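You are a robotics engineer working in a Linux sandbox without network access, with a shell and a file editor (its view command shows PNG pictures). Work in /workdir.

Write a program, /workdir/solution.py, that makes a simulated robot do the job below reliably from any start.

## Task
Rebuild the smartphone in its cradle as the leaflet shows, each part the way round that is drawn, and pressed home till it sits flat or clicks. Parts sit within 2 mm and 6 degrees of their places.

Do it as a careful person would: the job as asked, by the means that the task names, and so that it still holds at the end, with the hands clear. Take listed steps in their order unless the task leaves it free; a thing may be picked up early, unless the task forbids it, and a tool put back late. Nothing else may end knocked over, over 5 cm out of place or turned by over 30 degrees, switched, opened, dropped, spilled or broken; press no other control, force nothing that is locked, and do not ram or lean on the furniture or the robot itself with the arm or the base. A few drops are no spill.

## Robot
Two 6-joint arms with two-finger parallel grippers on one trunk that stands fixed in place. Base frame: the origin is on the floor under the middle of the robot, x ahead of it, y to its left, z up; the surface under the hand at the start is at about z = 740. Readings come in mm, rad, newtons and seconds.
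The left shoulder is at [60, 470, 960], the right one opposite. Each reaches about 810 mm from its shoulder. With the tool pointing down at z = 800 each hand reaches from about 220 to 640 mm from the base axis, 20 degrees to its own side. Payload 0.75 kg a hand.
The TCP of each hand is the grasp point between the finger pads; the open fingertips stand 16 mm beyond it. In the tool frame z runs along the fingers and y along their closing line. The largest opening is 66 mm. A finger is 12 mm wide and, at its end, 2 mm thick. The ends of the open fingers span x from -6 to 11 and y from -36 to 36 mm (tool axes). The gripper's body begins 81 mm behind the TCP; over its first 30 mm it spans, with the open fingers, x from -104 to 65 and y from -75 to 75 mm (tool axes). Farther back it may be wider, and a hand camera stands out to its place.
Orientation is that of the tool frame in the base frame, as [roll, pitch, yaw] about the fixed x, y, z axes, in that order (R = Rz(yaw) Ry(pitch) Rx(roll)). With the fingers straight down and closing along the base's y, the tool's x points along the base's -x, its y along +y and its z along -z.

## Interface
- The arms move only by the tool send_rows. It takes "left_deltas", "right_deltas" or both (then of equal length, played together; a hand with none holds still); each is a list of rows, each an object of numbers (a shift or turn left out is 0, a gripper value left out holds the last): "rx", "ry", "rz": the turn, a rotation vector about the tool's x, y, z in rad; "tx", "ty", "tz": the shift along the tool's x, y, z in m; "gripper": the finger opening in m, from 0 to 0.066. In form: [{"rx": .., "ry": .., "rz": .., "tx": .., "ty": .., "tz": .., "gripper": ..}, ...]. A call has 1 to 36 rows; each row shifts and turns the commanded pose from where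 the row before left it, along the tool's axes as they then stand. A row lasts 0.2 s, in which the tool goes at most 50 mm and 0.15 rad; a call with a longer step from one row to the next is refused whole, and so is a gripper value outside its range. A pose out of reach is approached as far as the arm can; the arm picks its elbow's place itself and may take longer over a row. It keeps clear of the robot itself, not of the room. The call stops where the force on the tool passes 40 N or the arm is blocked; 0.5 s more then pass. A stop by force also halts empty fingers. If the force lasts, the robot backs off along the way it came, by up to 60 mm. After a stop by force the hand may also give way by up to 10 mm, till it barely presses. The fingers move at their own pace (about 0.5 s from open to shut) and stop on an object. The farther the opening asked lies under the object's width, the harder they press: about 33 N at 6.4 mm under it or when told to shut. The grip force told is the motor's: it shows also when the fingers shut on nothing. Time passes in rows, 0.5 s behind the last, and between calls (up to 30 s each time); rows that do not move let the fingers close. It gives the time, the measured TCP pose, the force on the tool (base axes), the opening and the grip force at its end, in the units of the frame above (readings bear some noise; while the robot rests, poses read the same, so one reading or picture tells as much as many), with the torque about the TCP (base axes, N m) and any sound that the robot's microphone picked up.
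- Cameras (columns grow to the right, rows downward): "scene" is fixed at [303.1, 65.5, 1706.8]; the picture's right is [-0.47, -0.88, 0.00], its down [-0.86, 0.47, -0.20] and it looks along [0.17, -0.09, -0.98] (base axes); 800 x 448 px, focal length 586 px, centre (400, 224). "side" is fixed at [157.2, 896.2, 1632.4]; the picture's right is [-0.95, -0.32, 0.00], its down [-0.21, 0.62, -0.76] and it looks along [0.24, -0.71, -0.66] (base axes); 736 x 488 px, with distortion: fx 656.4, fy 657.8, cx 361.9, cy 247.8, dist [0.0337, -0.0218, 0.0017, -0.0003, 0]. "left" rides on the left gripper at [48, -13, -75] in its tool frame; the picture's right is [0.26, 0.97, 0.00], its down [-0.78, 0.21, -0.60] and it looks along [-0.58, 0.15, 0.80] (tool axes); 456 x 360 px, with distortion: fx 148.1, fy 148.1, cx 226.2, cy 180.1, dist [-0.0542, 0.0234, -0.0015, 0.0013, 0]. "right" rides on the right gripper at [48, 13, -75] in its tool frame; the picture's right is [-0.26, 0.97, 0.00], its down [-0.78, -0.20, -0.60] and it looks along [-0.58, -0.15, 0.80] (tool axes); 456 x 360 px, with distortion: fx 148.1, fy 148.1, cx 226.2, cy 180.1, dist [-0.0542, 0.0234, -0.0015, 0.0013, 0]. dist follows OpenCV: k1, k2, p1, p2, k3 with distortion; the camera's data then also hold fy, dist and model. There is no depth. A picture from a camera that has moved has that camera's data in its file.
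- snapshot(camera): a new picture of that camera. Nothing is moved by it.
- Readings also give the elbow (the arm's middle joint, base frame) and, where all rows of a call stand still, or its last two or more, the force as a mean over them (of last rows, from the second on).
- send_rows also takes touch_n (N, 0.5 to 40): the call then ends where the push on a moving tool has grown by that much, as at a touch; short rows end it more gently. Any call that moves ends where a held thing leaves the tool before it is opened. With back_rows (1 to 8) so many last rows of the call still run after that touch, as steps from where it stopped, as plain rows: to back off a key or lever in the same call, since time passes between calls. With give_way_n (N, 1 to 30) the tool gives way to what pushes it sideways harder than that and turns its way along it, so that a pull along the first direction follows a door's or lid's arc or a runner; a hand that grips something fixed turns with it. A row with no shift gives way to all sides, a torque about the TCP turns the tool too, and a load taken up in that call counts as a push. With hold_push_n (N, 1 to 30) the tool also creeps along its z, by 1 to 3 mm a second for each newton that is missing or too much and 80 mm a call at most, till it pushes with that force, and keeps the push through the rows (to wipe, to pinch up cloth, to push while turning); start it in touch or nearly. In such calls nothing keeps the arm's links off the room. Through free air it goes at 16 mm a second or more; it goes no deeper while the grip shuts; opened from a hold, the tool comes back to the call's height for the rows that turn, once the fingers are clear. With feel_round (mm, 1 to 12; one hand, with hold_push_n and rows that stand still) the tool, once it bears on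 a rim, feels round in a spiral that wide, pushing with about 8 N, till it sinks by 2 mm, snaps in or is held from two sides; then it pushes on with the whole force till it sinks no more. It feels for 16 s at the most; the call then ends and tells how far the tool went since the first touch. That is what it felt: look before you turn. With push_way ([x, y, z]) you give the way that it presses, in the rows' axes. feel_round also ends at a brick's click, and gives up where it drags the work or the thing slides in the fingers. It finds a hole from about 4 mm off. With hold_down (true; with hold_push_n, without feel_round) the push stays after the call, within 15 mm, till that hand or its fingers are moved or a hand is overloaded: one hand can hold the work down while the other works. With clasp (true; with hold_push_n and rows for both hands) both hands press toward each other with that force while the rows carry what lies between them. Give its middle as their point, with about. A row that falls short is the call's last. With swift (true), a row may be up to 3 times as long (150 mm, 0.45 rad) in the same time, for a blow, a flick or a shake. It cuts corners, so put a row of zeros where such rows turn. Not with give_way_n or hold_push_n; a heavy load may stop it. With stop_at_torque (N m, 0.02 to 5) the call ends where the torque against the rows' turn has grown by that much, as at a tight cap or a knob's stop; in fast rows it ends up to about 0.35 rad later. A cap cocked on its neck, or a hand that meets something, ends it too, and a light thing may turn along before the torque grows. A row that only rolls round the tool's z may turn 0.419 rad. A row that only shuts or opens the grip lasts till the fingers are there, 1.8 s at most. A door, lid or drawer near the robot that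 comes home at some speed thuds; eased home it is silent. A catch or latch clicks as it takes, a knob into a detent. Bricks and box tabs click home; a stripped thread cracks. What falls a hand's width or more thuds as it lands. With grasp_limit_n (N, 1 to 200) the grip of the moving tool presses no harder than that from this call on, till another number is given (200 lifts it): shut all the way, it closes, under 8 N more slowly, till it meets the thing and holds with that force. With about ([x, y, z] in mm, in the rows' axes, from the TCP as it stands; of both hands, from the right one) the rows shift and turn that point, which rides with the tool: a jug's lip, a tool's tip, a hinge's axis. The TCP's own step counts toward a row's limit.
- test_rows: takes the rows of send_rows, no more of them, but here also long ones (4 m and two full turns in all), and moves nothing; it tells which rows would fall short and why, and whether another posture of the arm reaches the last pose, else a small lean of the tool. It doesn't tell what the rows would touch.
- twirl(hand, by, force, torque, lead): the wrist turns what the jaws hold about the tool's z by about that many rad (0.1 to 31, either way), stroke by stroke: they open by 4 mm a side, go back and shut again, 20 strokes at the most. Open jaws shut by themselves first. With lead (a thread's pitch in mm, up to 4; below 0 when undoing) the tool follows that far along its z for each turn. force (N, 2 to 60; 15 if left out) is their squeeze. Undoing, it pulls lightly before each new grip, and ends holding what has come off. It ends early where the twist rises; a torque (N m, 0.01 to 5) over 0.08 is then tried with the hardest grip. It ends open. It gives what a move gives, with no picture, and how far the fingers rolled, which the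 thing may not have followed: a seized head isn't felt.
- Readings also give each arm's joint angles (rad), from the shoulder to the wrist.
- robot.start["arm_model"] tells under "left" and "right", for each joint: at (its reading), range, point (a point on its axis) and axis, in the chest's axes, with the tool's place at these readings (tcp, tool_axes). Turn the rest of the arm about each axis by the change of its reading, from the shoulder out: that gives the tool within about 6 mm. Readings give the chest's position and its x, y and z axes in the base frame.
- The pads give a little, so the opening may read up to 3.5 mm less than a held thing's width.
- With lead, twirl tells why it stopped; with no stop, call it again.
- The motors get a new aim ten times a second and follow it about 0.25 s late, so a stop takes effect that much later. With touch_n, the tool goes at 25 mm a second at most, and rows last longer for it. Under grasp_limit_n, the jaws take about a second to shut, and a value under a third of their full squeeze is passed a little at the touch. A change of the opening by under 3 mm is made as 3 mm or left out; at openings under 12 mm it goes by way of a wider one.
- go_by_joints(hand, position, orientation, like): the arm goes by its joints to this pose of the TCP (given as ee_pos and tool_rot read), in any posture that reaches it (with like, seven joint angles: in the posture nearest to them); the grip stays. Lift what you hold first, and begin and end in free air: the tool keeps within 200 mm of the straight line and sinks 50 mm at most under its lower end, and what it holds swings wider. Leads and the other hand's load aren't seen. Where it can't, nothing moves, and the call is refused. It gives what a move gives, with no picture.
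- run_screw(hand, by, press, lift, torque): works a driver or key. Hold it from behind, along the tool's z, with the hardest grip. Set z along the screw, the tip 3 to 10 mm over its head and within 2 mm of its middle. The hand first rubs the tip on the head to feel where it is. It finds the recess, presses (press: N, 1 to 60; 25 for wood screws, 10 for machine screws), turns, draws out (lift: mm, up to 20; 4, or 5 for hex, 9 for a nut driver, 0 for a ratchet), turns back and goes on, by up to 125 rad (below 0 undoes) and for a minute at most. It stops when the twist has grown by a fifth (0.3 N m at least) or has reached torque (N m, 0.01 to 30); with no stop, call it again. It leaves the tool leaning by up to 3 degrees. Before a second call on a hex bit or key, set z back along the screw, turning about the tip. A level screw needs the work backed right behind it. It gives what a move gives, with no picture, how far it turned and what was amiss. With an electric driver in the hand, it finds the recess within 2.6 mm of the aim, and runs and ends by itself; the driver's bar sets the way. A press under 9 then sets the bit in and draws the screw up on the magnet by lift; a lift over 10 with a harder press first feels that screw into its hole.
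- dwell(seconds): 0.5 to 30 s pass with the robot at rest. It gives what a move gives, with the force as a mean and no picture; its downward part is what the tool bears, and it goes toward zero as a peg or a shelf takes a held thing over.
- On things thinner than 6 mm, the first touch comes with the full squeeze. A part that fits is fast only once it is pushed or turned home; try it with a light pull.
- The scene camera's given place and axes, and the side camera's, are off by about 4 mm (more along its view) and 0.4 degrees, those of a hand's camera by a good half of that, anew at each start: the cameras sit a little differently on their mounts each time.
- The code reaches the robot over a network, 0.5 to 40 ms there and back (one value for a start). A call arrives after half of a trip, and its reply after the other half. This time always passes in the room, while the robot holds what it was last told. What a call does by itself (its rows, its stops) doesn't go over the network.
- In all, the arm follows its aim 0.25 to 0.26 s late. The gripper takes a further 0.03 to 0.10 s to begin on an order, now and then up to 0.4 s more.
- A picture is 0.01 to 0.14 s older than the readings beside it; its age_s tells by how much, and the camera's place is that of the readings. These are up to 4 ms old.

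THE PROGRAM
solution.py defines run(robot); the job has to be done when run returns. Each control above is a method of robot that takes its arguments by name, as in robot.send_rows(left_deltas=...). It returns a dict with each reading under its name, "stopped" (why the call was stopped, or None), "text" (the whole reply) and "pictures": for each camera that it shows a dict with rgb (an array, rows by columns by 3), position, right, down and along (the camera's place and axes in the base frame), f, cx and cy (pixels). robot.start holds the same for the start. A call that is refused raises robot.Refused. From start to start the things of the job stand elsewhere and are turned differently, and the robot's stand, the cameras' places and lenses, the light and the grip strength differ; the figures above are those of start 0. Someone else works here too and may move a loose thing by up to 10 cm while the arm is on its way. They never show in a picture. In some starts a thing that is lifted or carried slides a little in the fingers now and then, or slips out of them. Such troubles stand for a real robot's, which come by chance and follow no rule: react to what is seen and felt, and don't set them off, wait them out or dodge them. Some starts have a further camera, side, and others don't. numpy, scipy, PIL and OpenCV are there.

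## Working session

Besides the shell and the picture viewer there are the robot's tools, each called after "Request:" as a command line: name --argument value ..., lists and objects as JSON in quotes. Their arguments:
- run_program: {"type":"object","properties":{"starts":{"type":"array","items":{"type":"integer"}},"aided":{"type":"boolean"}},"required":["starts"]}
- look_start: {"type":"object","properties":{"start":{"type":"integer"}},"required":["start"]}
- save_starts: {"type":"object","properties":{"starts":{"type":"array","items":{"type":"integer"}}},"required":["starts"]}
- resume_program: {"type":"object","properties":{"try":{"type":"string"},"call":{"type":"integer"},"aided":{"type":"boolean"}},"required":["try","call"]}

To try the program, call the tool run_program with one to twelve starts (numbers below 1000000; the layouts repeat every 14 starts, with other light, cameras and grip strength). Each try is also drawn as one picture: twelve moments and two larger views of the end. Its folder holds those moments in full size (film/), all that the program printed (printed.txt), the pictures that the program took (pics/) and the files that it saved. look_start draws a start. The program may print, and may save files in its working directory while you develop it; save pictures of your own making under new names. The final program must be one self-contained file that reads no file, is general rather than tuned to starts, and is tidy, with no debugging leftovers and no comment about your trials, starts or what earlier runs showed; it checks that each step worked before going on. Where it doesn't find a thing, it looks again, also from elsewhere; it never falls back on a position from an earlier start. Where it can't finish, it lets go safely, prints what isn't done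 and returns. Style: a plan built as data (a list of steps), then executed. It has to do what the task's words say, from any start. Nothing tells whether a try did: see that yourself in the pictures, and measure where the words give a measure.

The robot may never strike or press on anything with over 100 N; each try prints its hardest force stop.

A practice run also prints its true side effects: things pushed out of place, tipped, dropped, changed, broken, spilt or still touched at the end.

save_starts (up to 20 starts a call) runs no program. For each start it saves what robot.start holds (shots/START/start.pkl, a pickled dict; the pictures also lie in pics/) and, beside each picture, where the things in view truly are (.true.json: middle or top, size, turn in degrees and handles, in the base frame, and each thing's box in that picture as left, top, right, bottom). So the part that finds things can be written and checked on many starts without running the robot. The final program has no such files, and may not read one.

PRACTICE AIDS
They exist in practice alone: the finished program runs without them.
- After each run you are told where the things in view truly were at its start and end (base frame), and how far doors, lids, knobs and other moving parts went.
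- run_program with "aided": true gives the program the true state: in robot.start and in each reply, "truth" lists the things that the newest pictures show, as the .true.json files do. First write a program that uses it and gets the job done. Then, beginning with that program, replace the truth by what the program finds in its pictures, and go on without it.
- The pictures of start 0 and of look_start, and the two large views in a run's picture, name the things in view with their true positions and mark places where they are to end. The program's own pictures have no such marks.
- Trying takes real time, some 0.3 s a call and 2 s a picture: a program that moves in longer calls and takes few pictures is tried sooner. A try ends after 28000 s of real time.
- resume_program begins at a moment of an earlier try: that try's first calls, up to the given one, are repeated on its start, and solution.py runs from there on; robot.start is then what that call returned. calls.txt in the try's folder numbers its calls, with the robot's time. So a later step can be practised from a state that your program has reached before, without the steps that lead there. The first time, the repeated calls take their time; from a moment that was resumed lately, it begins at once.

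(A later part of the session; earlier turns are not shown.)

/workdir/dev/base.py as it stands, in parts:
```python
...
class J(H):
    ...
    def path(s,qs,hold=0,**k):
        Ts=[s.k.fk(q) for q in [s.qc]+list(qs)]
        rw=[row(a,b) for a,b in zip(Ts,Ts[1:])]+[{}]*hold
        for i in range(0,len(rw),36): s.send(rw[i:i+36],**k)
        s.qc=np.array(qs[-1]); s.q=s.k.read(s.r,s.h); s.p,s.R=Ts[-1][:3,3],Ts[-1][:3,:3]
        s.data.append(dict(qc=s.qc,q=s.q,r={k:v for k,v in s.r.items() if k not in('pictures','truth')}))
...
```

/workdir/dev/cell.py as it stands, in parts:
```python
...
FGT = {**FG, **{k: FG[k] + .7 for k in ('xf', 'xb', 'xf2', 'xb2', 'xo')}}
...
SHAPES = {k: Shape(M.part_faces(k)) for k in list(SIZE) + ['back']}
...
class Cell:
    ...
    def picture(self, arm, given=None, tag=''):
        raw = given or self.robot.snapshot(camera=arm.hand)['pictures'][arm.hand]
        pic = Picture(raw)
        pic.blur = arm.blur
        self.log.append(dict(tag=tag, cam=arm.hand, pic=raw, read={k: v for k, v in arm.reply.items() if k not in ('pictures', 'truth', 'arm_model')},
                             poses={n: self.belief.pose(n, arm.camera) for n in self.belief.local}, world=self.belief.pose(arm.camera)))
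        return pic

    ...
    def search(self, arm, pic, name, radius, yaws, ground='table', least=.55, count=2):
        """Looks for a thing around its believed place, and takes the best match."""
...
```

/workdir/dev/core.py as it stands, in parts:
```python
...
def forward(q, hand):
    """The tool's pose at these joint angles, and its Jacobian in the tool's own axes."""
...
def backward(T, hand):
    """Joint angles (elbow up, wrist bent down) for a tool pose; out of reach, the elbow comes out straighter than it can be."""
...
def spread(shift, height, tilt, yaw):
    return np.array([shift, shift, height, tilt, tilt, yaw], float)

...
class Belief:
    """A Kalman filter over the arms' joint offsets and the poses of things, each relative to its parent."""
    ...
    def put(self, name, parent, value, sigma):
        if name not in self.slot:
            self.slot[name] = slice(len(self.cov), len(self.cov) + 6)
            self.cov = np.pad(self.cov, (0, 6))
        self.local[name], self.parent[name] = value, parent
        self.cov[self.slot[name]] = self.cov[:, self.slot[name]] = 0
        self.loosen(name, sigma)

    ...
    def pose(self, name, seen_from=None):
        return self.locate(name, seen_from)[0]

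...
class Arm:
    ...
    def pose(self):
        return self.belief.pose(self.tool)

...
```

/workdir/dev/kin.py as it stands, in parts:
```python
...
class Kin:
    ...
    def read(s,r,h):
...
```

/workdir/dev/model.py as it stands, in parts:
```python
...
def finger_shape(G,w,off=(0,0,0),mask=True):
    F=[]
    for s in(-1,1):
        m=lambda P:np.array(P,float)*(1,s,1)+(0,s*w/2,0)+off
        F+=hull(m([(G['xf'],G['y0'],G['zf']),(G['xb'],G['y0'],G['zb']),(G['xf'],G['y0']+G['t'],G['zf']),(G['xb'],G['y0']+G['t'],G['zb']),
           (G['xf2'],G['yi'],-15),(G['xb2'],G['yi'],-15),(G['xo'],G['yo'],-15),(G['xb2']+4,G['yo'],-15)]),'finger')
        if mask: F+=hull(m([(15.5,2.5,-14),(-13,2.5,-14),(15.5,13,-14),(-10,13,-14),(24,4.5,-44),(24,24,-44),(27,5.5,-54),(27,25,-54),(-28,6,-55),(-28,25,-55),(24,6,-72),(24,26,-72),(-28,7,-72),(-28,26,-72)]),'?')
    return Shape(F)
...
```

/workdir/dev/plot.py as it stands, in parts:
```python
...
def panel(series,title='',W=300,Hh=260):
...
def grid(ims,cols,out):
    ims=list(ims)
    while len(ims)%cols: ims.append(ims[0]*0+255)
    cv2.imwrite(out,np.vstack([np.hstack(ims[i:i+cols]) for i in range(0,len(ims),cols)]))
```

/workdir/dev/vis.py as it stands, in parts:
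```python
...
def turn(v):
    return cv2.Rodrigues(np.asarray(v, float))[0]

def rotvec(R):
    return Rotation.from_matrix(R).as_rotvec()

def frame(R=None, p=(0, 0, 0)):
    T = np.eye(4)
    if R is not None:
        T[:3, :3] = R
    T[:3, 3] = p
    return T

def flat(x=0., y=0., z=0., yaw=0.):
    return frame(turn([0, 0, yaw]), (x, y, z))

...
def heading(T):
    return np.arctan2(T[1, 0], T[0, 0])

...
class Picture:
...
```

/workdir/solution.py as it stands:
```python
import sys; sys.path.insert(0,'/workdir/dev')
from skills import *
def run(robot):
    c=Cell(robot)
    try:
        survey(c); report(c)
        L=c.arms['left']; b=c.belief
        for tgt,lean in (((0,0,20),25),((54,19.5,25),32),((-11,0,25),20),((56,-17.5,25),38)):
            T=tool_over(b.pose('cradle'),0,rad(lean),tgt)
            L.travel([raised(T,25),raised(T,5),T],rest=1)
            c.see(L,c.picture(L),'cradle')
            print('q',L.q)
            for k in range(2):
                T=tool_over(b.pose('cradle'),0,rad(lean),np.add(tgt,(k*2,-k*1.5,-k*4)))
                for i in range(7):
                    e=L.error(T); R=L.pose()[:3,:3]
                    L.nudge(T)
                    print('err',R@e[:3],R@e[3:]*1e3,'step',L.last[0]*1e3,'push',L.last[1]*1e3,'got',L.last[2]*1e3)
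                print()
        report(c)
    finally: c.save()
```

```bash
cd /workdir; head -70 runs/010_start14/printed.txt | cut -c1-220
```

```text
  see l left tool  like 0.88 shift [-1.42 -0.42  1.21] [1.06 1.37 1.93] chi 1.0 sd [0.1  0.09 0.29 4.56 4.77 3.1 ] blur 0.80
  see r right tool like 0.89 shift [-0.22  1.49 -0.97] [-1.69  4.75  0.16] chi 1.2 sd [0.07 0.07 0.2  4.01 3.93 2.66] blur 0.80
   cand cradle [  0.71 544.41  64.07   0.  ]
   cand cradle [  0.37 427.61  64.07   0.  ]
  see l cradle     like 0.89 shift [ 0.96 -0.98 -4.64] [56.48 23.87  0.16] chi 1.5 sd [0.1  0.11 0.32 7.83 5.15 1.75] blur 0.64
  see l cradle     like 0.94 shift [-0.34 -0.17  0.49] [ 0.05 -0.91  0.34] chi 1.6 sd [0.08 0.08 0.22 4.13 2.93 1.17] blur 0.55
   cand wide mat [  0.6  512.56 269.16   0.  ]
   cand wide mat [  0.25 575.76 269.16   0.  ]
  see l wide mat   like 0.86 shift [ 1.32 -1.57 -1.02] [-1.14 -3.77 -0.59] chi 1.6 sd [0.09 0.06 0.13 1.69 1.72 0.71] blur 0.55
   cand back [  0.35 577.25 387.71   0.  ]
   cand back [  0.34 565.98 387.71   0.  ]
   cand back [  0.33 664.15  85.16 272.  ]
  see l back       like 0.86 shift [-2.67  2.86 -3.49] [-81.04  -6.81 -37.81] chi 2.0 sd [ 1.14  1.28  1.87 10.35 15.83 10.1 ] blur 0.55
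   cand module mat [   0.63  465.8  -177.02    4.  ]
   cand module mat [   0.28  478.78 -248.41   12.  ]
  see r module mat like 0.86 shift [ 1.09  0.88 -1.71] [-4.49 37.48  9.59] chi 1.4 sd [0.07 0.07 0.11 2.03 1.83 0.75] blur 0.64
  see r module mat like 0.85 shift [-0.3   0.34  0.17] [-0.54  0.55  0.59] chi 2.3 sd [0.07 0.08 0.11 1.78 1.53 0.75] blur 0.57
cradle [554.41  52.43 746.02] [0.   0.   1.65] [ 3.85  4.2   0.1   0.5   0.5  20.97]
wide mat [513.77 265.31 745.93] [ 0.01 -0.01 -0.69] [ 2.83  3.69  0.19  0.99  0.98 19.9 ]
board [428.23 221.33 752.91] [ 0.01 -0.01 -0.69] [ 2.75  3.06  0.26  4.12  4.12 22.27]
bat [429.31 311.32 752.92] [ 0.01 -0.01 -0.69] [ 3.24  3.06  0.26  4.12  4.12 22.27]
frame [565.22 219.69 752.94] [ 0.01 -0.01 -0.69] [ 2.75  4.41  0.25  4.12  4.12 22.27]
back [575.24 389.86 740.59] [-4.62 -0.39 -2.37] [ 4.34  4.7   1.88 10.59 15.97 22.34]
module mat [ 478.32 -173.08  746.02] [0.   0.02 4.94] [ 1.99  4.16  0.2   1.    1.   35.82]
left [  5.04   1.99  -4.19   8.32 -32.62 -53.81]
right [ -3.33   5.35  -7.07 -32.58 -17.68  20.59]
  see l cradle     like 0.87 shift [-2.65 -1.69  0.43] [ 6.48  6.34 -1.66] chi 1.9 sd [0.04 0.04 0.05 1.5  0.98 0.52] blur 0.55
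q [-0.81  1.11  0.72  0.36  1.09  2.22]
err [-1.02 -0.71  2.12] [-4.41  0.69 -4.22] step [-0.64 -8.9  10.34 -4.   -4.74  2.93] push [ -0.64 -37.7   22.38 -11.2   -4.74   2.93] got [  0. -14.  23.  -5. -13.  -2.]
err [ 0.5  -0.66  0.69] [ 2.   -2.54 -2.41] step [-0.92  2.52 -6.67  2.34  2.96  2.18] push [ -0.92  31.32 -26.47   9.54  10.16   2.18] got [ 0.  0. -5.  1.  4.  0.]
err [-0.4  -0.48 -1.13] [ 2.06  0.46 -3.42] step [-1.07  2.79 -1.81  0.42 -0.07  2.45] push [-1.07  2.79 -1.81  0.42 -0.07  2.45] got [  0.   3. -11.  -1.   3.   5.]
err [-1.22  0.2  -2.28] [3.76 2.63 1.29] step [-1.58  2.77  1.49  1.5   1.31 -3.03] push [-1.58  2.77 21.29  1.5   1.31 -9.59] got [ 0. -3. 19.  3. -5. -5.]
err [ 1.13 -2.32  2.55] [-6.41 -4.34 -0.89] step [ -0.88   1.82 -11.2   -1.8    1.02   1.09] push [ -0.88   1.82 -30.29  -9.     1.02   1.09] got [  0.   8. -24.  -7.   5.   0.]
err [-0.73  1.29 -0.69] [ 6.58  0.39 -4.46] step [-0.24 -3.45  9.13  3.63 -1.25  2.96] push [ -0.24 -32.25  28.93  10.83  -8.45   2.96] got [ 0. -5. 16.  7. -7.  0.]
err [ 0.14 -0.55  0.76] [ 0.14  1.47 -0.16] step [-0.19  2.13 -7.24 -2.29  5.23  2.76] push [ -0.19  30.93 -27.04  -9.49  12.43   2.76] got [ -4.   0. -14.  -7.  14.  -4.]

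err [ 2.87 -0.05 -6.14] [ 5.69 -2.76 -6.83] step [  2.34  21.86 -21.86   3.67  -1.75   8.7 ] push [ 14.94  21.86 -21.86  10.87  -8.95  10.88] got [  5.  21. -23.   7.  -3.  13.]
err [-1.59 -0.35 -1.2 ] [1.72 5.77 2.47] step [-1.7   2.36 -2.26 -3.07  5.67 -1.46] push [-14.3    2.36  -2.26 -10.27  12.87  -1.46] got [-3.  3. -2. -3.  5. -2.]
err [0.49 0.39 0.46] [-1.13 -0.23  1.31] step [ 1.12 -0.95  0.38 -0.54 -0.32 -0.2 ] push [ 13.72 -29.75  20.18  -0.54  -0.32  -0.2 ] got [0. 0. 4. 1. 5. 2.]
err [ 1.39 -1.09  1.34] [-8.65 -3.97  1.16] step [ 1.25 -0.36 -2.81 -2.29 -5.65 -1.42] push [  1.25  -0.36 -20.79  -2.29 -12.53  -1.42] got [  3.   2. -16.  -5.  -8.   0.]
err [-3.13  1.09 -2.59] [ 9.94  6.62 -0.99] step [-3.07 -2.28 11.41  2.39  3.73 -1.63] push [-15.67  -2.28  31.21   9.59  10.93  -1.63] got [-3. -5. 24.  7.  1. -2.]
err [ 1.73 -1.38  2.64] [-8.7  -4.08  1.23] step [ 1.3  -0.29 -7.37 -3.1  -1.88  0.32] push [ 13.9   -0.29 -27.17 -10.3   -9.08   0.32] got [  0.   3. -14.  -5.  -3.   0.]
err [-0.29  1.27 -0.62] [4.34 2.61 1.69] step [ 0.63 -0.18  1.72  0.85  3.59 -0.03] push [ 0.63 -0.18 21.52  8.05 10.79 -0.03] got [ 2. -1. -1.  5. 16.  0.]

  see l cradle     like 0.87 shift [0.02 1.13 0.18] [ 4.25 -3.91  0.1 ] chi 1.7 sd [0.05 0.05 0.09 2.22 1.59 0.78] blur 0.55
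q [-0.76  1.16  0.62  0.44  1.01  2.24]
err [-1.45  4.7  -7.71] [22.96  8.63  4.52] step [ 0.58  8.99  4.73 11.14  9.8  -2.32] push [ 0.58  8.99 19.2  11.14 17.   -2.32] got [ 0. 10. 17.  7. 18. -4.]
err [ 4.05 -2.66  7.2 ] [-12.53 -18.44  -3.54] step [ 0.81 -4.18 -9.92  4.33 -8.67 -0.35] push [  0.81 -32.98 -29.72   4.33 -15.87  -0.35] got [  0. -10.  -5.   5. -14.   0.]
err [-0.56  1.19 -3.58] [5.3  5.11 3.48] step [ 0.31  6.73 -3.14  0.56  4.38 -1.45] push [ 0.31 35.53 -3.14  0.56 11.58 -1.45] got [  0.  15. -26.   3.  21.  -2.]
err [-1.12 -0.06 -1.8 ] [-2.53  2.33 -7.13] step [  0.44  -5.93  16.99  -3.29 -12.16   2.74] push [  0.44 -34.73  36.79 -10.49 -19.36   2.74] got [  0.  -1.  17. -14. -16.   2.]
err [1.48 1.15 3.18] [ 7.51 -7.84 -3.09] step [ 0.42 -4.29  0.6   9.65  2.32  2.73] push [ 0.42 -4.29  0.6  16.85  9.52  2.73] got [ 0. -7. 14. 16.  0.  4.]
err [ 1.46 -1.86  2.97] [-12.6   -4.08   5.4 ] step [  0.53   0.62 -10.01  -4.8   -0.89  -4.58] push [  0.53  29.42 -29.81 -12.    -8.09  -9.05] got [  0.   3. -24.  -3.  -2.  -4.]
err [-2.34  2.53 -3.86] [ 9.43 11.19  2.03] step [ 0.38 -1.49 11.97 -1.26  4.77  0.54] push [  0.38 -27.71  31.77  -1.26  11.97   0.54] got [ 0. -3. 19. -4.  6. -3.]

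err [ 3.45 -2.   -3.1 ] [-1.26 -4.6  -6.01] step [  1.67  23.95 -35.67  -2.15   1.37  11.15] push [  1.67  51.04 -55.47  -2.15   1.37  19.61] got [  0.  22. -37.  -3.   1.  10.]
err [ 0.74  0.83 -0.5 ] [1.92 0.75 2.82] step [ 1.28  4.03 -6.61  0.33  4.15  0.47] push [ 1.28  4.03 -6.61  0.33  4.15  0.47] got [0. 0. 0. 0. 0. 0.]
err [ 0.64  0.83 -0.5 ] [1.92 0.75 2.82] step [ 1.17  3.53 -5.62  0.5   3.84  0.1 ] push [ 1.17  3.53 -5.62  0.5   3.84  0.1 ] got [ 2.  6. -9.  0.  0.  3.]
err [-0.36  0.81  0.67] [1.87 2.87 4.77] step [ 0.15 -1.27 -0.71 -0.45  6.5  -1.9 ] push [  0.15 -30.07  -0.71  -0.45   6.5   -1.9 ] got [  2.   0. -15.   0.  18.   4.]
err [-1.61  0.13 -4.35] [ 0.91  5.09 -0.91] step [-0.77  2.21  8.31 -1.38 -5.2  -2.44] push [-13.37  29.08  28.11  -1.38 -12.4   -2.44] got [ -5.  -4.  31.   0. -19.  -7.]
err [2.95 1.   4.07] [-2.79 -6.04  6.34] step [  3.24  -0.31 -11.03   1.93   5.3   -1.08] push [ 15.21 -28.12 -30.83   9.13  12.5   -1.08] got [  3.   9. -31.   0.  20.   5.]
err [-0.61 -0.54 -1.28] [-3.68 -0.75 -2.37] step [-0.46 -2.78 10.01 -0.33 -9.25 -2.79] push [-13.06  -2.78  29.81  -0.33 -16.45  -2.79] got [  0.  -4.   5.   3. -10.   0.]

  see l cradle     like 0.87 shift [-0.5  -0.1  -0.12] [1.77 1.8  0.48] chi 1.0 sd [0.04 0.04 0.06 1.64 1.12 0.56] blur 0.55
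q [-0.81  1.1   0.68  0.27  1.18  2.28]
err [-1.33  0.32 -4.25] [3.77 6.46 1.85] step [-0.74  7.18 -1.4  -1.63  1.71 -1.83] push [ -0.74   7.18 -21.2   -7.06   8.91  -1.83] got [ 0.  2. -3. -5.  3. -2.]
err [-0.76  0.5  -3.72] [ 5.61  1.38 -2.55] step [-1.03  4.9   2.51  3.06 -2.49  0.21] push [-1.03  4.9  21.51 10.26 -9.69  0.21] got [  0.  -2.  17.   7. -12.  -5.]
err [-0.08 -0.93  0.11] [ 1.97  3.22 -1.63] step [ -0.8    6.28 -13.55  -2.49   9.17   4.32] push [ -0.8    6.28 -33.35  -9.69  16.37  13.12] got [  0.   4. -17.  -2.  12.   5.]
err [-0.92 -0.34 -2.71] [0.82 3.45 1.92] step [-1.06  5.2  -1.98 -1.3   0.31 -2.7 ] push [-1.06  5.2  -1.98 -1.3   0.31 -2.7 ] got [ 0.  5. -4.  0.  2.  2.]
err [-1.12 -0.16 -1.6 ] [0.77 3.49 1.89] step [-1.07  1.86  0.92 -1.43  0.88 -2.54] push [-1.07  1.86 20.72 -1.43  0.88 -2.54] got [ 0.  5.  2. -7.  3. -2.]
err [ 1.55 -0.95  3.13] [ -3.37 -10.46  -3.33] step [-0.62 -4.85  1.34  5.5  -6.03 -0.14] push [ -0.62 -33.65   1.34  12.7  -13.23  -0.14] got [  0.   0.   3.  11. -10.   2.]
```

View /workdir/runs/010_start14/fits0.png

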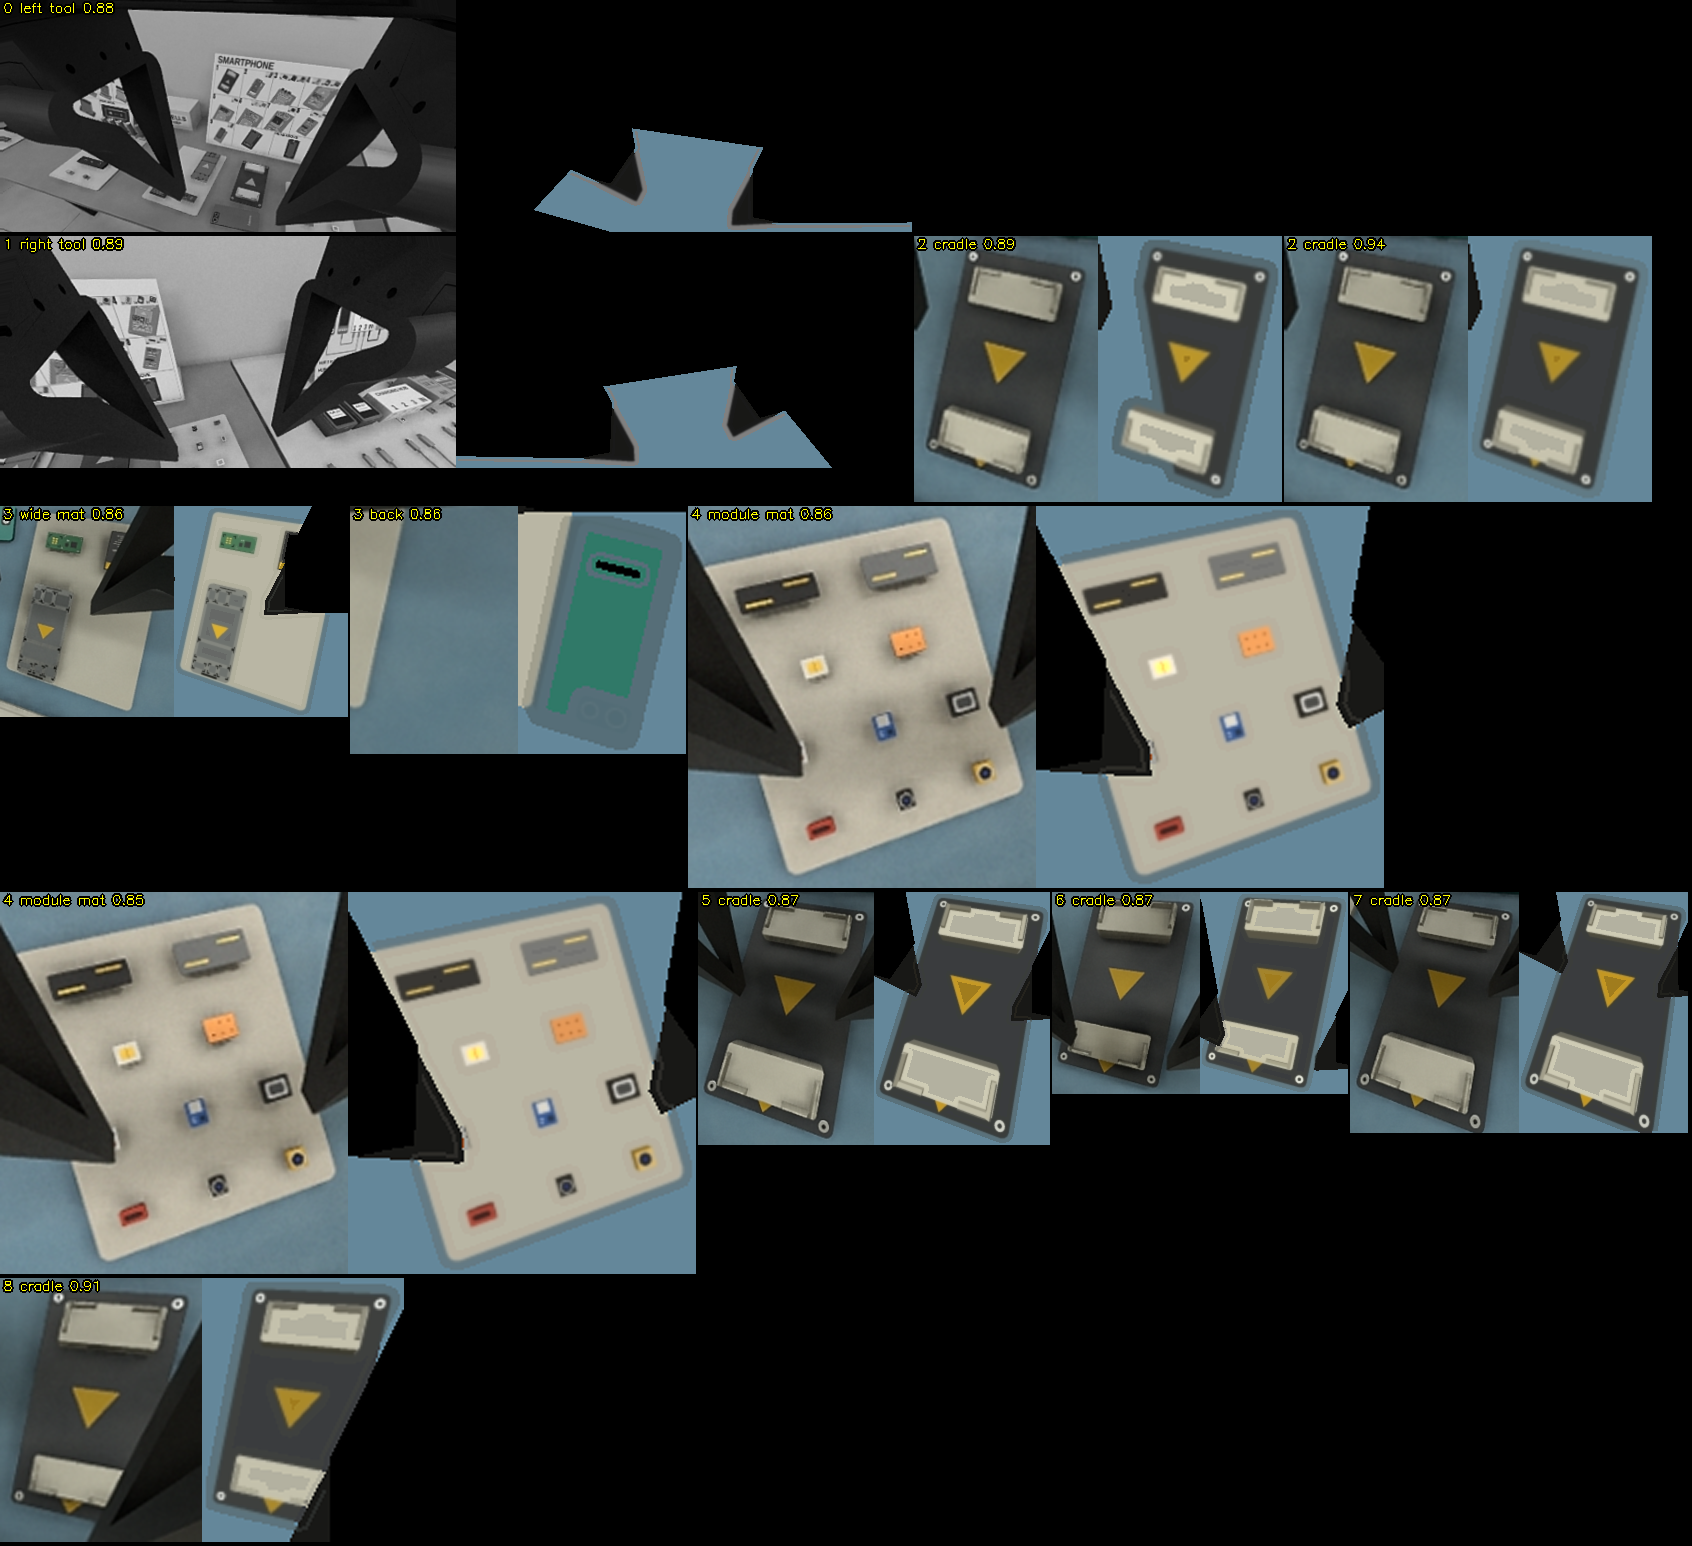

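```bash
cd /workdir; cat runs/006_start14/solution.py; cat runs/007_start14/solution.py; ls runs/006_start14 runs/007_start14 tmp; cat dev/plot.py; sed -n 70,100p runs/010_start14/printed.txt | cut -c1-200
```

```text
import sys; sys.path.insert(0,'/workdir/dev')
from base import *
def run(robot):
    L=J(robot,'left')
    L.goT((450,100,900),down(0,0))
    L.goT((450,100,900),down(-90,0))
    L.goT((450,100,900),down(-180,0))
    L.goT((520,45,870),down(-180,-35))
    L.goT((585,45,820),down(-180,-35))
    def sh(tag):
        r=L.r
        print(tag,r['time_s'],np.array(r['left_ee_pos'])-L.p,((np.array(r['left_joint angles'])[IDX]-L.qc)*1000).round().astype(int),r['left_wrist_force'],r['left_wrist_torque'])
    for i in range(5): L.send([{}]); sh('zero')
    for i in range(4): L.r=robot.dwell(seconds=0.5); sh('dwell')
    for i in range(3): L.send([{}]*10); sh('zero10')
    p0=L.p.copy()
    for ax in range(3):
        for i in range(14):
            p=L.p.copy(); p[ax]+=(-0.3 if ax==2 else 0.3)
            L.goT(p,L.R,hold=1); 
            r=L.r; print(ax,L.p-p0,np.array(r['left_ee_pos'])-p0,((np.array(r['left_joint angles'])[IDX]-L.qc)*1000).round().astype(int),r['left_wrist_force'])
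    # decaying shake, then read
    q0=L.qc.copy(); A=np.array([.012,.025,.03,.012,.012,.012])
    for t in range(6):
        qs=[q0+A*a*(-1)**(i+t) for i,a in enumerate(np.linspace(1,0.1,10))]
        L.path(qs+[q0],1); sh('shake')
import sys; sys.path.insert(0,'/workdir/dev')
from base import *
def run(robot):
    L=J(robot,'left')
    print(robot.test_rows(left_deltas=[{'tx':-0.6}]))
    L.go((450,100,900),down(0,0))
    L.go((450,100,900),down(-90,0))
    L.go((450,100,900),down(-180,0))
    L.go((520,45,870),down(-180,-35))
    L.go((580,45,830),down(-180,-35))
    out=[]
    def step(p,R,tag):
        L.send([row(T_(L.R,L.p),T_(R,p)),{}]); L.p,L.R=p,R
        r=L.r
        out.append((tag,p,Rot.from_matrix(R).as_euler('xyz'),r['left_ee_pos'],r['left_tool_rot'],r['left_joint angles'],r['left_wrist_force'],r['left_wrist_torque']))
    for i in range(40): step(L.p+[0.1,0,0],L.R,'x')
    for i in range(40): step(L.p+[0,-0.1,0],L.R,'y')
    for i in range(40): step(L.p+[0,0,0.1],L.R,'z')
    for ax in range(3):
        for i in range(40):
            e=Rot.from_matrix(L.R).as_euler('xyz'); e[ax]+=0.001
            step(L.p,Rot.from_euler('xyz',e).as_matrix(),'rpy'[ax]+'r')
    pickle.dump(out,open('out.pkl','wb'))
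runs/006_start14:
calls.txt
film
film.png
pics
printed.txt
solution.py

runs/007_start14:
calls.txt
film
film.png
out.pkl
pics
printed.txt
solution.py

tmp:
PG.pkl
a.png
b.png
c.png
f1.py
f2.pkl
f2.py
f3.pkl
f3.py
f4.py
f5.py
g0.py
g1.py
g2.py
g3.py
k1.pkl
k1.py
k2.py
k3.py
mont.py
o1.py
o2.py
p1.py
p2.py
p3.py
p4.py
part_bcov.png
part_ear.png
part_loud.png
part_main.png
part_reader.png
part_scov.png
part_shield.png
part_sock.png
part_vib.png
part_wide.png
t1.py
v.py
import cv2,numpy as np
COL=[(200,0,0),(0,140,0),(0,0,220),(160,120,0),(160,0,160),(0,140,200),(0,0,0)]
def panel(series,title='',W=300,Hh=260):
    im=np.full((Hh,W,3),255,np.uint8)
    xs=np.concatenate([np.asarray(s[0],float) for s in series]); ys=np.concatenate([np.asarray(s[1],float) for s in series])
    x0,x1,y0,y1=xs.min(),xs.max()+1e-9,ys.min(),ys.max()+1e-9
    fx=lambda x:(38+(np.asarray(x)-x0)/(x1-x0)*(W-46)); fy=lambda y:(Hh-18-(np.asarray(y)-y0)/(y1-y0)*(Hh-36))
    def ticks(a,b):
        st=10**np.floor(np.log10((b-a)/3)); st*=[m for m in(1,2,5,10) if (b-a)/(st*m)<8][0]
        return np.arange(np.ceil(a/st)*st,b,st)
    for t in ticks(x0,x1):
        cv2.line(im,(int(fx(t)),14),(int(fx(t)),Hh-16),(225,)*3); cv2.putText(im,f'{t:.4g}',(int(fx(t))-8,Hh-4),0,0.33,0)
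    for t in ticks(y0,y1):
        cv2.line(im,(36,int(fy(t))),(W,int(fy(t))),(225,)*3); cv2.putText(im,f'{t:.4g}',(1,int(fy(t))+3),0,0.33,0)
    for i,s in enumerate(series):
        P=np.c_[fx(s[0]),fy(s[1])].astype(np.int32)
        if len(s)<3: cv2.polylines(im,[P],False,COL[i%7],1,cv2.LINE_AA)
        for p in P: cv2.circle(im,tuple(map(int,p)),1,COL[i%7],-1)
    cv2.putText(im,title,(40,11),0,0.4,0)
    return im
def grid(ims,cols,out):
    ims=list(ims)
    while len(ims)%cols: ims.append(ims[0]*0+255)
    cv2.imwrite(out,np.vstack([np.hstack(ims[i:i+cols]) for i in range(0,len(ims),cols)]))
err [ 1.55 -0.95  3.13] [ -3.37 -10.46  -3.33] step [-0.62 -4.85  1.34  5.5  -6.03 -0.14] push [ -0.62 -33.65   1.34  12.7  -13.23  -0.14] got [  0.   0.   3.  11. -10.   2.]
err [-0.67 -1.25  3.55] [-6.07  1.64  2.79] step [-0.83 -6.06 -0.35 -5.37  3.73 -1.48] push [ -0.83  -6.06 -20.15 -12.57  10.93  -1.48] got [  0.  -3. -19.  -9.  12.  -2.]

err [ 0.18  0.74 -7.85] [ 8.21  3.28 -1.68] step [ 0.21 17.65 -9.37  3.2  -1.17  1.19] push [12.81 46.45 -9.37 10.4  -8.37  1.19] got [  0.   3.   4.   7. -21.   2.]
err [-2.54  1.21 -5.99] [14.08 17.14  4.38] step [ -1.23  16.55 -16.74  -3.85  20.89   1.37] push [-12.65  16.55 -16.74 -11.05  28.09   1.37] got [  1.  23. -16.  -5.  32.  -2.]
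err [ 1.61 -3.14  4.17] [-10.32 -10.36  -5.53] step [-1.45 -3.06 -5.83 -0.02 -6.56  2.44] push [ -1.45 -31.86  -5.83  -0.02 -13.76   2.44] got [ -5.   1. -17.   0.  -7.   2.]
err [ 0.31  3.04 -0.63] [5.03 3.37 1.34] step [ 3.48 -4.5  10.3   0.67  0.19  1.99] push [16.08 -4.5  30.1   7.87  0.19  1.99] got [ 7. -3.  8.  0.  3.  2.]
err [-1.29 -2.53  0.96] [-3.82 -3.35 -5.46] step [-4.05 -3.07  3.59 -0.01 -5.33 -0.12] push [-16.65  -3.07   3.59  -0.01  -5.33  -0.12] got [-5. -5. 16.  3. -7.  0.]
err [ 1.56 -1.42  2.6 ] [-6.75 -4.31  2.68] step [  0.51   1.15 -10.17  -1.41   1.1   -1.48] push [ 13.11  29.95 -29.97  -8.47   8.3   -1.48] got [  0.   3. -17.  -5.   5.   1.]
err [ 0.42  1.13 -1.11] [0.94 0.58 1.06] step [ 1.67  0.07  3.48  0.42 -2.28 -0.15] push [ 1.67  0.07 23.28  0.42 -9.48 -0.15] got [  2.  -3.  15.   0. -12.  -1.]

SEND None ['left hand out of reach, approached as far as the arm can: row 4 (row 4: joint 2 at its end (1 is at the shoulder); short by 7.0 mm and 0.035 rad)']
  see l cradle     like 0.91 shift [-3.18  5.31 -1.95] [16.58  4.64  4.61] chi 7.9 sd [0.09 0.1  0.26 2.99 2.61 1.5 ] blur 0.55
q [-0.81  1.2   0.25  0.5   1.2   2.26]
err [ -10.82    6.78 -123.02] [102.75  82.52   4.19] step [ -9.94  98.36 156.91  44.7  -51.49 -77.35] push [-15.54 111.16 165.71  47.9  -54.69 -81.35] got [-14.  19. 168.  43. -61. -81.]
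err [  3.46   1.21 -52.02] [ 23.14  19.22 -14.7 ] step [  7.85  99.   -32.01   3.75 -47.11  -0.7 ] push [ 20.45 107.8  -51.81   3.75 -47.11  -0.7 ] got [  9. -18.  10.  19. -67. -15.]
err [ -8.07   5.41 -66.44] [67.18 74.01  0.9 ] step [ -1.08 100.03 -11.75  -8.61   5.73   4.89] push [-13.68 108.83 -11.75 -15.81  12.93  13.89] got [ -3.   9. -26. -13.  20.   7.]
err [ -5.47   7.56 -67.76] [70.85 65.59 -1.8 ] step [ 2.79 97.43  0.97  0.8  -7.34  2.76] push [ 15.07 106.23  20.77   8.   -14.54   2.76] got [  5. -12.  31.   0. -20.   7.]
err [ -7.2    5.25 -65.82] [65.31 65.22  8.78] step [ -2.76 104.67 -19.01   2.32   6.57  -7.49] push [-15.36 113.47 -37.57   2.32  13.77 -16.49] got [ -5.  16. -62.   1.  20.  -9.]
err [ -9.06  10.35 -77.58] [90.9  86.22 -3.82] step [ 1.93 85.39 45.16  0.06 -6.44  1.96] push [ 14.53  94.19  64.96   0.06 -13.64   1.96] got [  3. -20.  62.   4. -16.  -4.]
err [ -6.89   5.56 -68.29] [69.96 66.99 -1.65] step [ -0.81 103.1   -8.66  -0.02  -2.41   1.76] push [-13.41 111.9  -28.46  -0.02  -2.41   1.76] got [ -2.  28. -62.  -7.  12.  14.]

err [ -6.86   8.58 -76.05] [81.48 79.77  4.12] step [  2.11 110.64  -5.08  -1.84   2.33   2.71] push [ 14.13 119.44  -5.08  -9.02   9.53   2.71] got [  4. -15.  55.   0. -12. -10.]
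err [ -4.45   3.48 -65.47] [67.29 57.87  0.93] step [ -1.53 127.45 -60.98   0.32  10.15  10.19] push [-14.13 136.25 -60.98   0.32  10.15  12.76] got [ -2. -11. -42.   0.   0.   7.]
err [ -8.81   9.79 -89.45] [98.97 95.92  8.31] step [  0.14 118.86  13.45   2.47   5.02  -4.86] push [  0.14 127.66  33.25   9.35   5.02 -13.86] got [-2.  0.  2. 10. 16. -5.]
err [ -7.93   7.01 -89.17] [86.55 92.75 -3.79] step [  1.69 119.41  14.37  -6.37 -12.     0.35] push [ 14.15 128.21  14.37 -13.57 -19.2    0.35] got [  2.  -5.  11. -10. -18.  -4.]
err [ -7.97   9.17 -88.15] [101.21  90.95   1.11] step [  0.54 121.92   5.95   3.25   2.64   3.92] push [  0.54 130.72   5.95  10.45   9.84  12.57] got [  2.  17. -32.  -4.  26.  21.]
err [ -8.74   6.08 -86.39] [83.38 84.21 -0.29] step [ -2.11 115.03  17.56   3.2  -13.52 -10.38] push [-14.71 123.83  17.56   3.2  -20.72 -19.38] got [ -5. -12.  37.  11. -22. -19.]
err [ -6.15   8.77 -82.87] [85.34 86.15  3.77] step [  3.73 122.55  -9.06  -4.6    0.71   4.22] push [ 16.33 131.35 -28.86 -11.8    7.91  13.22] got [  8.  11. -24. -12.   5.  10.]

cradle [558.86  55.63 746.03] [-0.   -0.    1.69] [2.84 3.22 0.1  0.5  0.5  8.15]
```

```bash
cd /workdir; cat > tmp/t2.py <<'EOF'
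import sys; sys.path.insert(0,'/workdir/dev')
from cell import *
import json,glob
class B(Cell):
    def __init__(s): s.belief=Belief(); s.verbose=False; s.panels=[]
    def bodies(s,names,arm):
        view=inv(s.belief.pose(arm.camera)); return [(SHAPES[n],view@s.belief.pose(n)) if n in SHAPES else (M.finger_shape(FGT,66),flat(0,0,-500)) for n in names]
class A: camera='cam'; tool='none'; hand='s'; blur=.8
out={}
for s in range(20):
    st=pickle.load(open(f'shots/{s}/start.pkl','rb')); res=[]
    for cam in ('scene','side'):
        if cam not in st['pictures']: continue
        c=B(); pic=Picture(st['pictures'][cam]); c.belief.put('cam',None,pic.pose,spread(3,3,.006,.006))
        c.belief.put('cradle',None,flat(540,20,746),spread(30,.1,.0005,.1))
        ok=c.search(A,pic,'cradle',130,np.radians([-10,-5,0,5,10]))
        T=c.belief.pose('cradle'); res.append((ok,T[:2,3].round(0),round(np.degrees(heading(T)),1)))
    print(s,s%14,res)
EOF
python3 tmp/t2.py
cat > tmp/t3.py <<'EOF'
import sys; sys.path.insert(0,'/workdir/dev')
from cell import *
def need(p,h,hd,phi,q1=1.2):
    for th in range(0,70):
        R=turn([0,0,hd])@turn([np.radians(phi),0,0])@turn([0,-np.radians(th),0])@np.diag([1.,-1,-1])
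        q=backward(frame(R,np.array(p)-R@(-1.5,0,16.6)),h)
        if q[1]<q1 and q[2]>.5: return th,round(q[2],2)
for p in [(602.7,23.5,763.2),(601.7,44,763.2),(600.7,60.5,763.2),(594,6.5,763.2),(578.7,41,762),(578.7,26.7,765.5),(535.5,41,762.5)]:
    print(p,round(np.hypot(p[0]-60,p[1]-470)),[ (phi,need(p,'left',0,-phi)) for phi in (0,5,10,15,20,25)])
EOF
python3 tmp/t3.py
```

```text
0 0 [(True, array([537.,  45.]), np.float64(0.0)), (True, array([545.,  49.]), np.float64(-0.2))]
1 1 [(True, array([538.,  43.]), np.float64(-0.3)), (True, array([542.,  48.]), np.float64(0.0))]
2 2 [(True, array([531., -55.]), np.float64(0.1)), (True, array([546., -48.]), np.float64(0.0))]
3 3 [(False, array([540.,  20.]), np.float64(0.0)), (True, array([539.,  46.]), np.float64(-0.3))]
4 4 [(True, array([547., -12.]), np.float64(-0.1)), (True, array([541.,  -5.]), np.float64(0.1))]
5 5 [(True, array([531., -55.]), np.float64(0.8)), (True, array([544., -41.]), np.float64(0.0))]
6 6 [(True, array([548.,  40.]), np.float64(0.3)), (True, array([542.,  51.]), np.float64(-0.3))]
7 7 [(True, array([535.,  44.]), np.float64(-0.4)), (True, array([541.,  42.]), np.float64(0.3))]
8 8 [(True, array([547., -48.]), np.float64(-0.1)), (True, array([542., -53.]), np.float64(-0.0))]
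9 9 [(True, array([540., 101.]), np.float64(-0.1)), (True, array([540.,  94.]), np.float64(0.0))]
10 10 [(True, array([546.,  37.]), np.float64(0.1)), (True, array([545.,  46.]), np.float64(-0.1))]
11 11 [(True, array([534.,  46.]), np.float64(0.0)), (True, array([538.,  40.]), np.float64(0.3))]
12 12 [(True, array([539.,  36.]), np.float64(0.2)), (True, array([543.,  46.]), np.float64(0.3))]
13 13 [(True, array([543.,  50.]), np.float64(-0.2)), (False, array([540.,  20.]), np.float64(0.0))]
14 0 [(True, array([538.,  51.]), np.float64(-0.1)), (True, array([535.,  53.]), np.float64(0.1))]
15 1 [(True, array([537.,  40.]), np.float64(-0.7)), (True, array([542.,  50.]), np.float64(0.5))]
16 2 [(True, array([535., -53.]), np.float64(0.4)), (True, array([542., -56.]), np.float64(0.2))]
17 3 [(True, array([541.,  51.]), np.float64(0.2)), (False, array([540.,  20.]), np.float64(0.0))]
18 4 [(False, array([540.,  20.]), np.float64(0.0)), (True, array([542.,  -4.]), np.float64(0.3))]
19 5 [(True, array([533., -63.]), np.float64(0.2)), (True, array([543., -51.]), np.float64(0.2))]
(602.7, 23.5, 763.2) 703 [(0, None), (5, (43, np.float64(0.68))), (10, (35, np.float64(0.64))), (15, (29, np.float64(0.62))), (20, (24, np.float64(0.61))), (25, (20, np.float64(0.62)))]
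(601.7, 44, 763.2) 689 [(0, (39, np.float64(0.66))), (5, (32, np.float64(0.61))), (10, (26, np.float64(0.57))), (15, (22, np.float64(0.58))), (20, (18, np.float64(0.59))), (25, (15, np.float64(0.61)))]
(600.7, 60.5, 763.2) 678 [(0, (31, np.float64(0.59))), (5, (26, np.float64(0.57))), (10, (21, np.float64(0.55))), (15, (17, np.float64(0.55))), (20, (14, np.float64(0.58))), (25, (11, np.float64(0.59)))]
(594, 6.5, 763.2) 707 [(0, None), (5, None), (10, (40, np.float64(0.67))), (15, (32, np.float64(0.63))), (20, (26, np.float64(0.61))), (25, (21, np.float64(0.59)))]
(578.7, 41, 762) 673 [(0, (31, np.float64(0.62))), (5, (25, np.float64(0.58))), (10, (20, np.float64(0.58))), (15, (15, np.float64(0.55))), (20, (12, np.float64(0.59))), (25, (8, np.float64(0.57)))]
(578.7, 26.7, 765.5) 682 [(0, (36, np.float64(0.62))), (5, (29, np.float64(0.57))), (10, (24, np.float64(0.58))), (15, (19, np.float64(0.57))), (20, (15, np.float64(0.58))), (25, (11, np.float64(0.57)))]
(535.5, 41, 762.5) 640 [(0, (17, np.float64(0.56))), (5, (11, np.float64(0.5))), (10, (7, np.float64(0.53))), (15, (3, np.float64(0.54))), (20, (0, np.float64(0.58))), (25, (0, np.float64(0.73)))]
```

```bash
cd /workdir; cat > tmp/t4.py <<'EOF'
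import sys; sys.path.insert(0,'/workdir/dev')
from cell import *; from plot import *
out=pickle.load(open('runs/007_start14/out.pkl','rb'))
Q=[];QC=[];TAU=[]
for tag,p,e,rp,re,ja,f,t in out:
    q=np.array(ja)[[0,1,3,4,5,6]]*[-1,1,1,-1,1,-1]
    T,J=forward(q,'left'); R=T[:3,:3]
    TAU.append(J.T@np.r_[R.T@f/1000,R.T@t]); Q.append(q)
    QC.append(backward(frame(Rotation.from_euler('xyz',e).as_matrix(),p),'left'))
Q,QC,TAU=map(np.array,(Q,QC,TAU)); n=np.arange(len(Q))
ims=[]
for j in range(6):
    ims.append(panel([(n,(QC[:,j]-Q[0,j])*1e3),(n,(Q[:,j]-Q[0,j])*1e3)],f'j{j} cmd(blue) read(green)',800,250))
    ims.append(panel([(n,TAU[:,j])],f'tau{j}',800,250))
grid(ims,2,'tmp/a.png')
EOF
python3 tmp/t4.py
```

```text
(no output)
```

View /workdir/tmp/a.png

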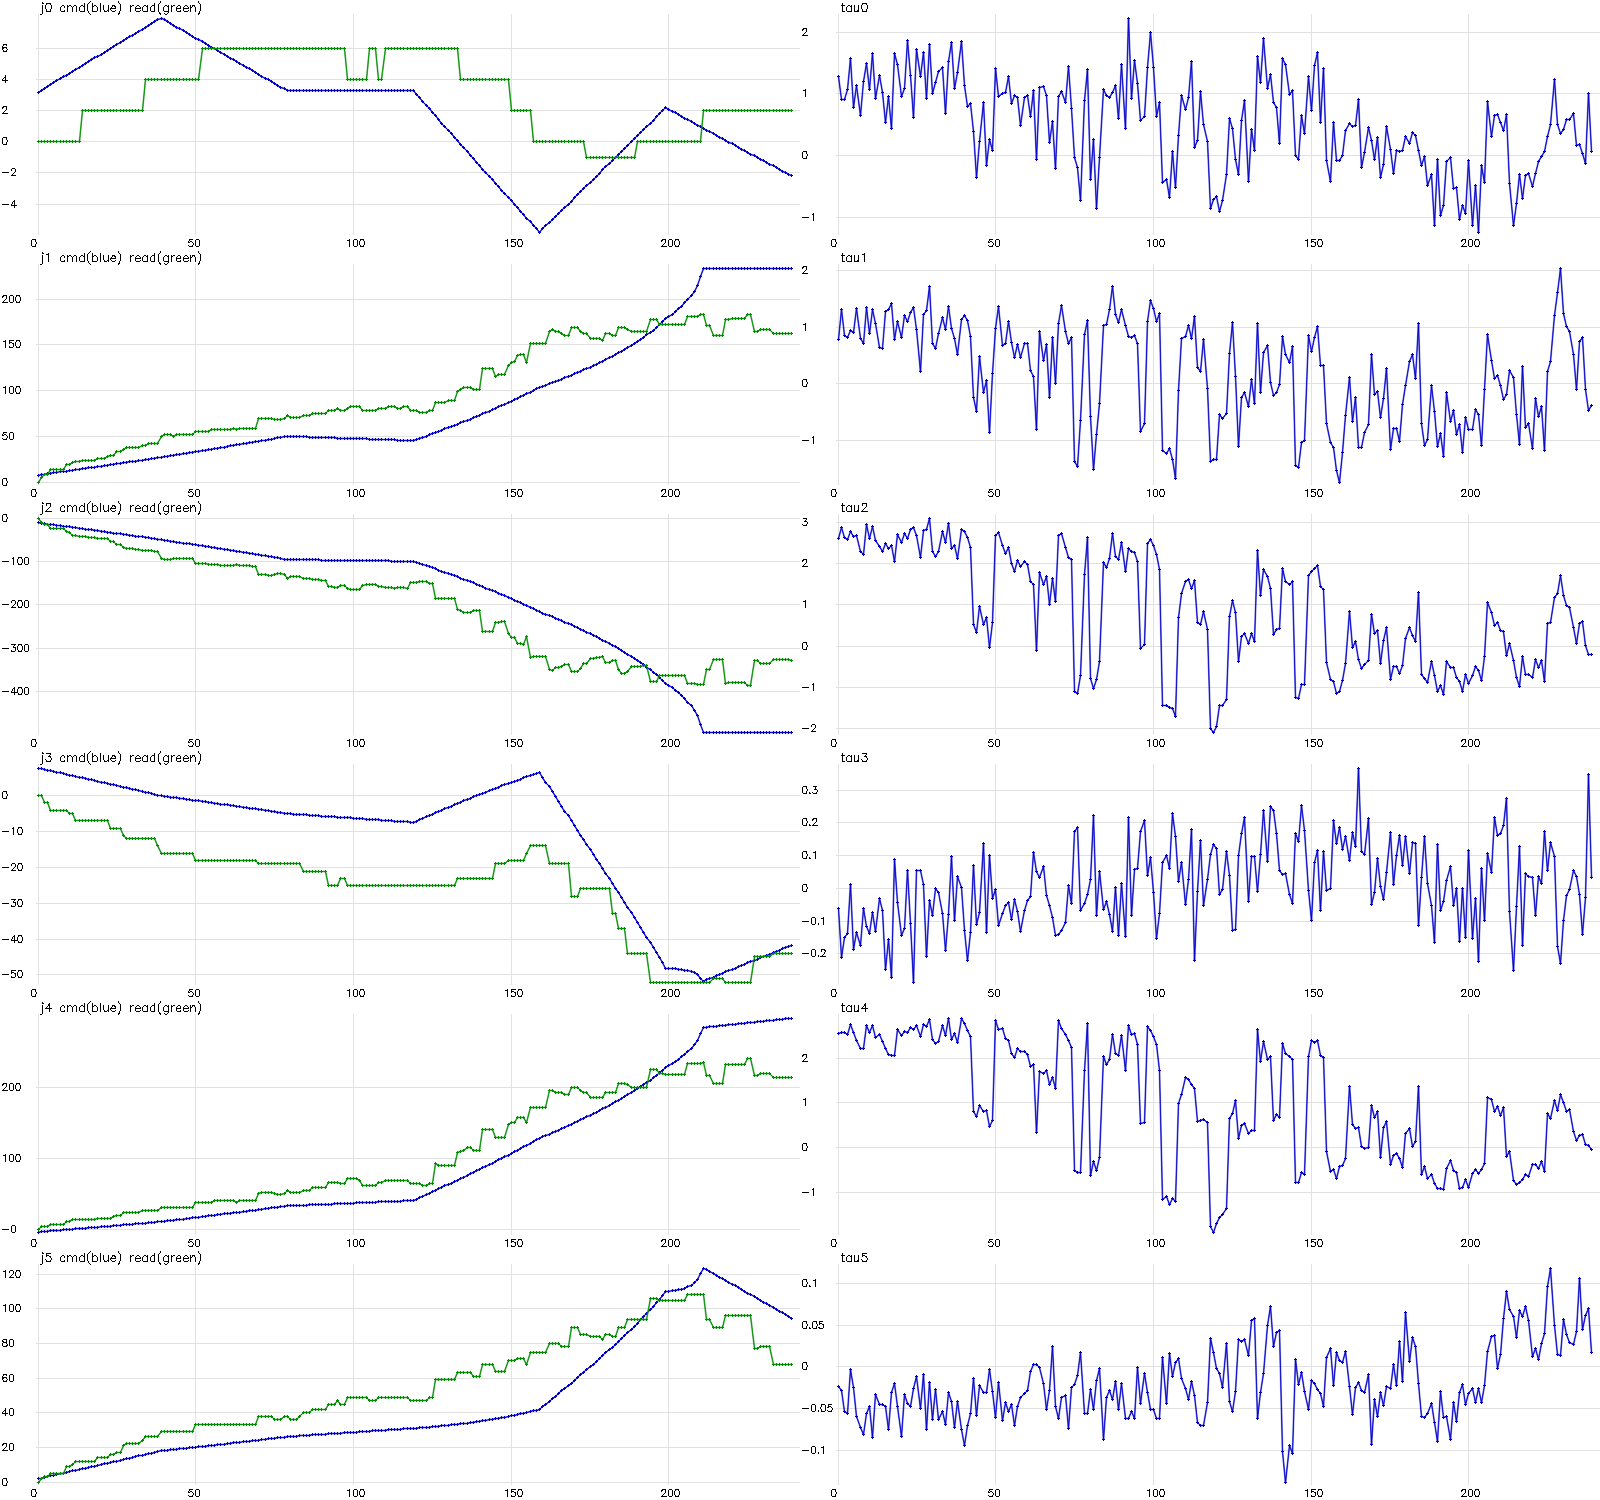

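```bash
cd /workdir; cat >> tmp/t4.py <<'EOF'
E=[];FKE=[];F=[]
for (tag,p,e,rp,re,ja,f,t),q in zip(out,Q):
    Rc=Rotation.from_euler('xyz',e).as_matrix(); Rr=Rotation.from_euler('xyz',re).as_matrix()
    Z=turn([0,0,q[0]]).T
    E.append(np.r_[Z@(np.array(rp)-p),Z@rotvec(Rr@Rc.T)*1e3]); T=forward(q,'left')[0]; FKE.append(np.r_[Z@(T[:3,3]-rp),Z@rotvec(T[:3,:3]@Rr.T)*1e3]); F.append(np.r_[Z@f,Z@t])
E,FKE,F=map(np.array,(E,FKE,F))
grid([panel([(n,A[:,k+i]) for i in range(3)],t,800,330) for A,tt in((E,'read-cmd rad/tan/z'),(FKE,'fk-read'),(F,'wrench')) for k,t in((0,tt),(3,'rot'))],2,'tmp/a.png')
print(Q[0],Q[-1])
EOF
python3 tmp/t4.py
```

```text
[-0.81  1.07  0.69  0.51  1.    2.13] [-0.81  1.23  0.36  0.46  1.22  2.2 ]
```

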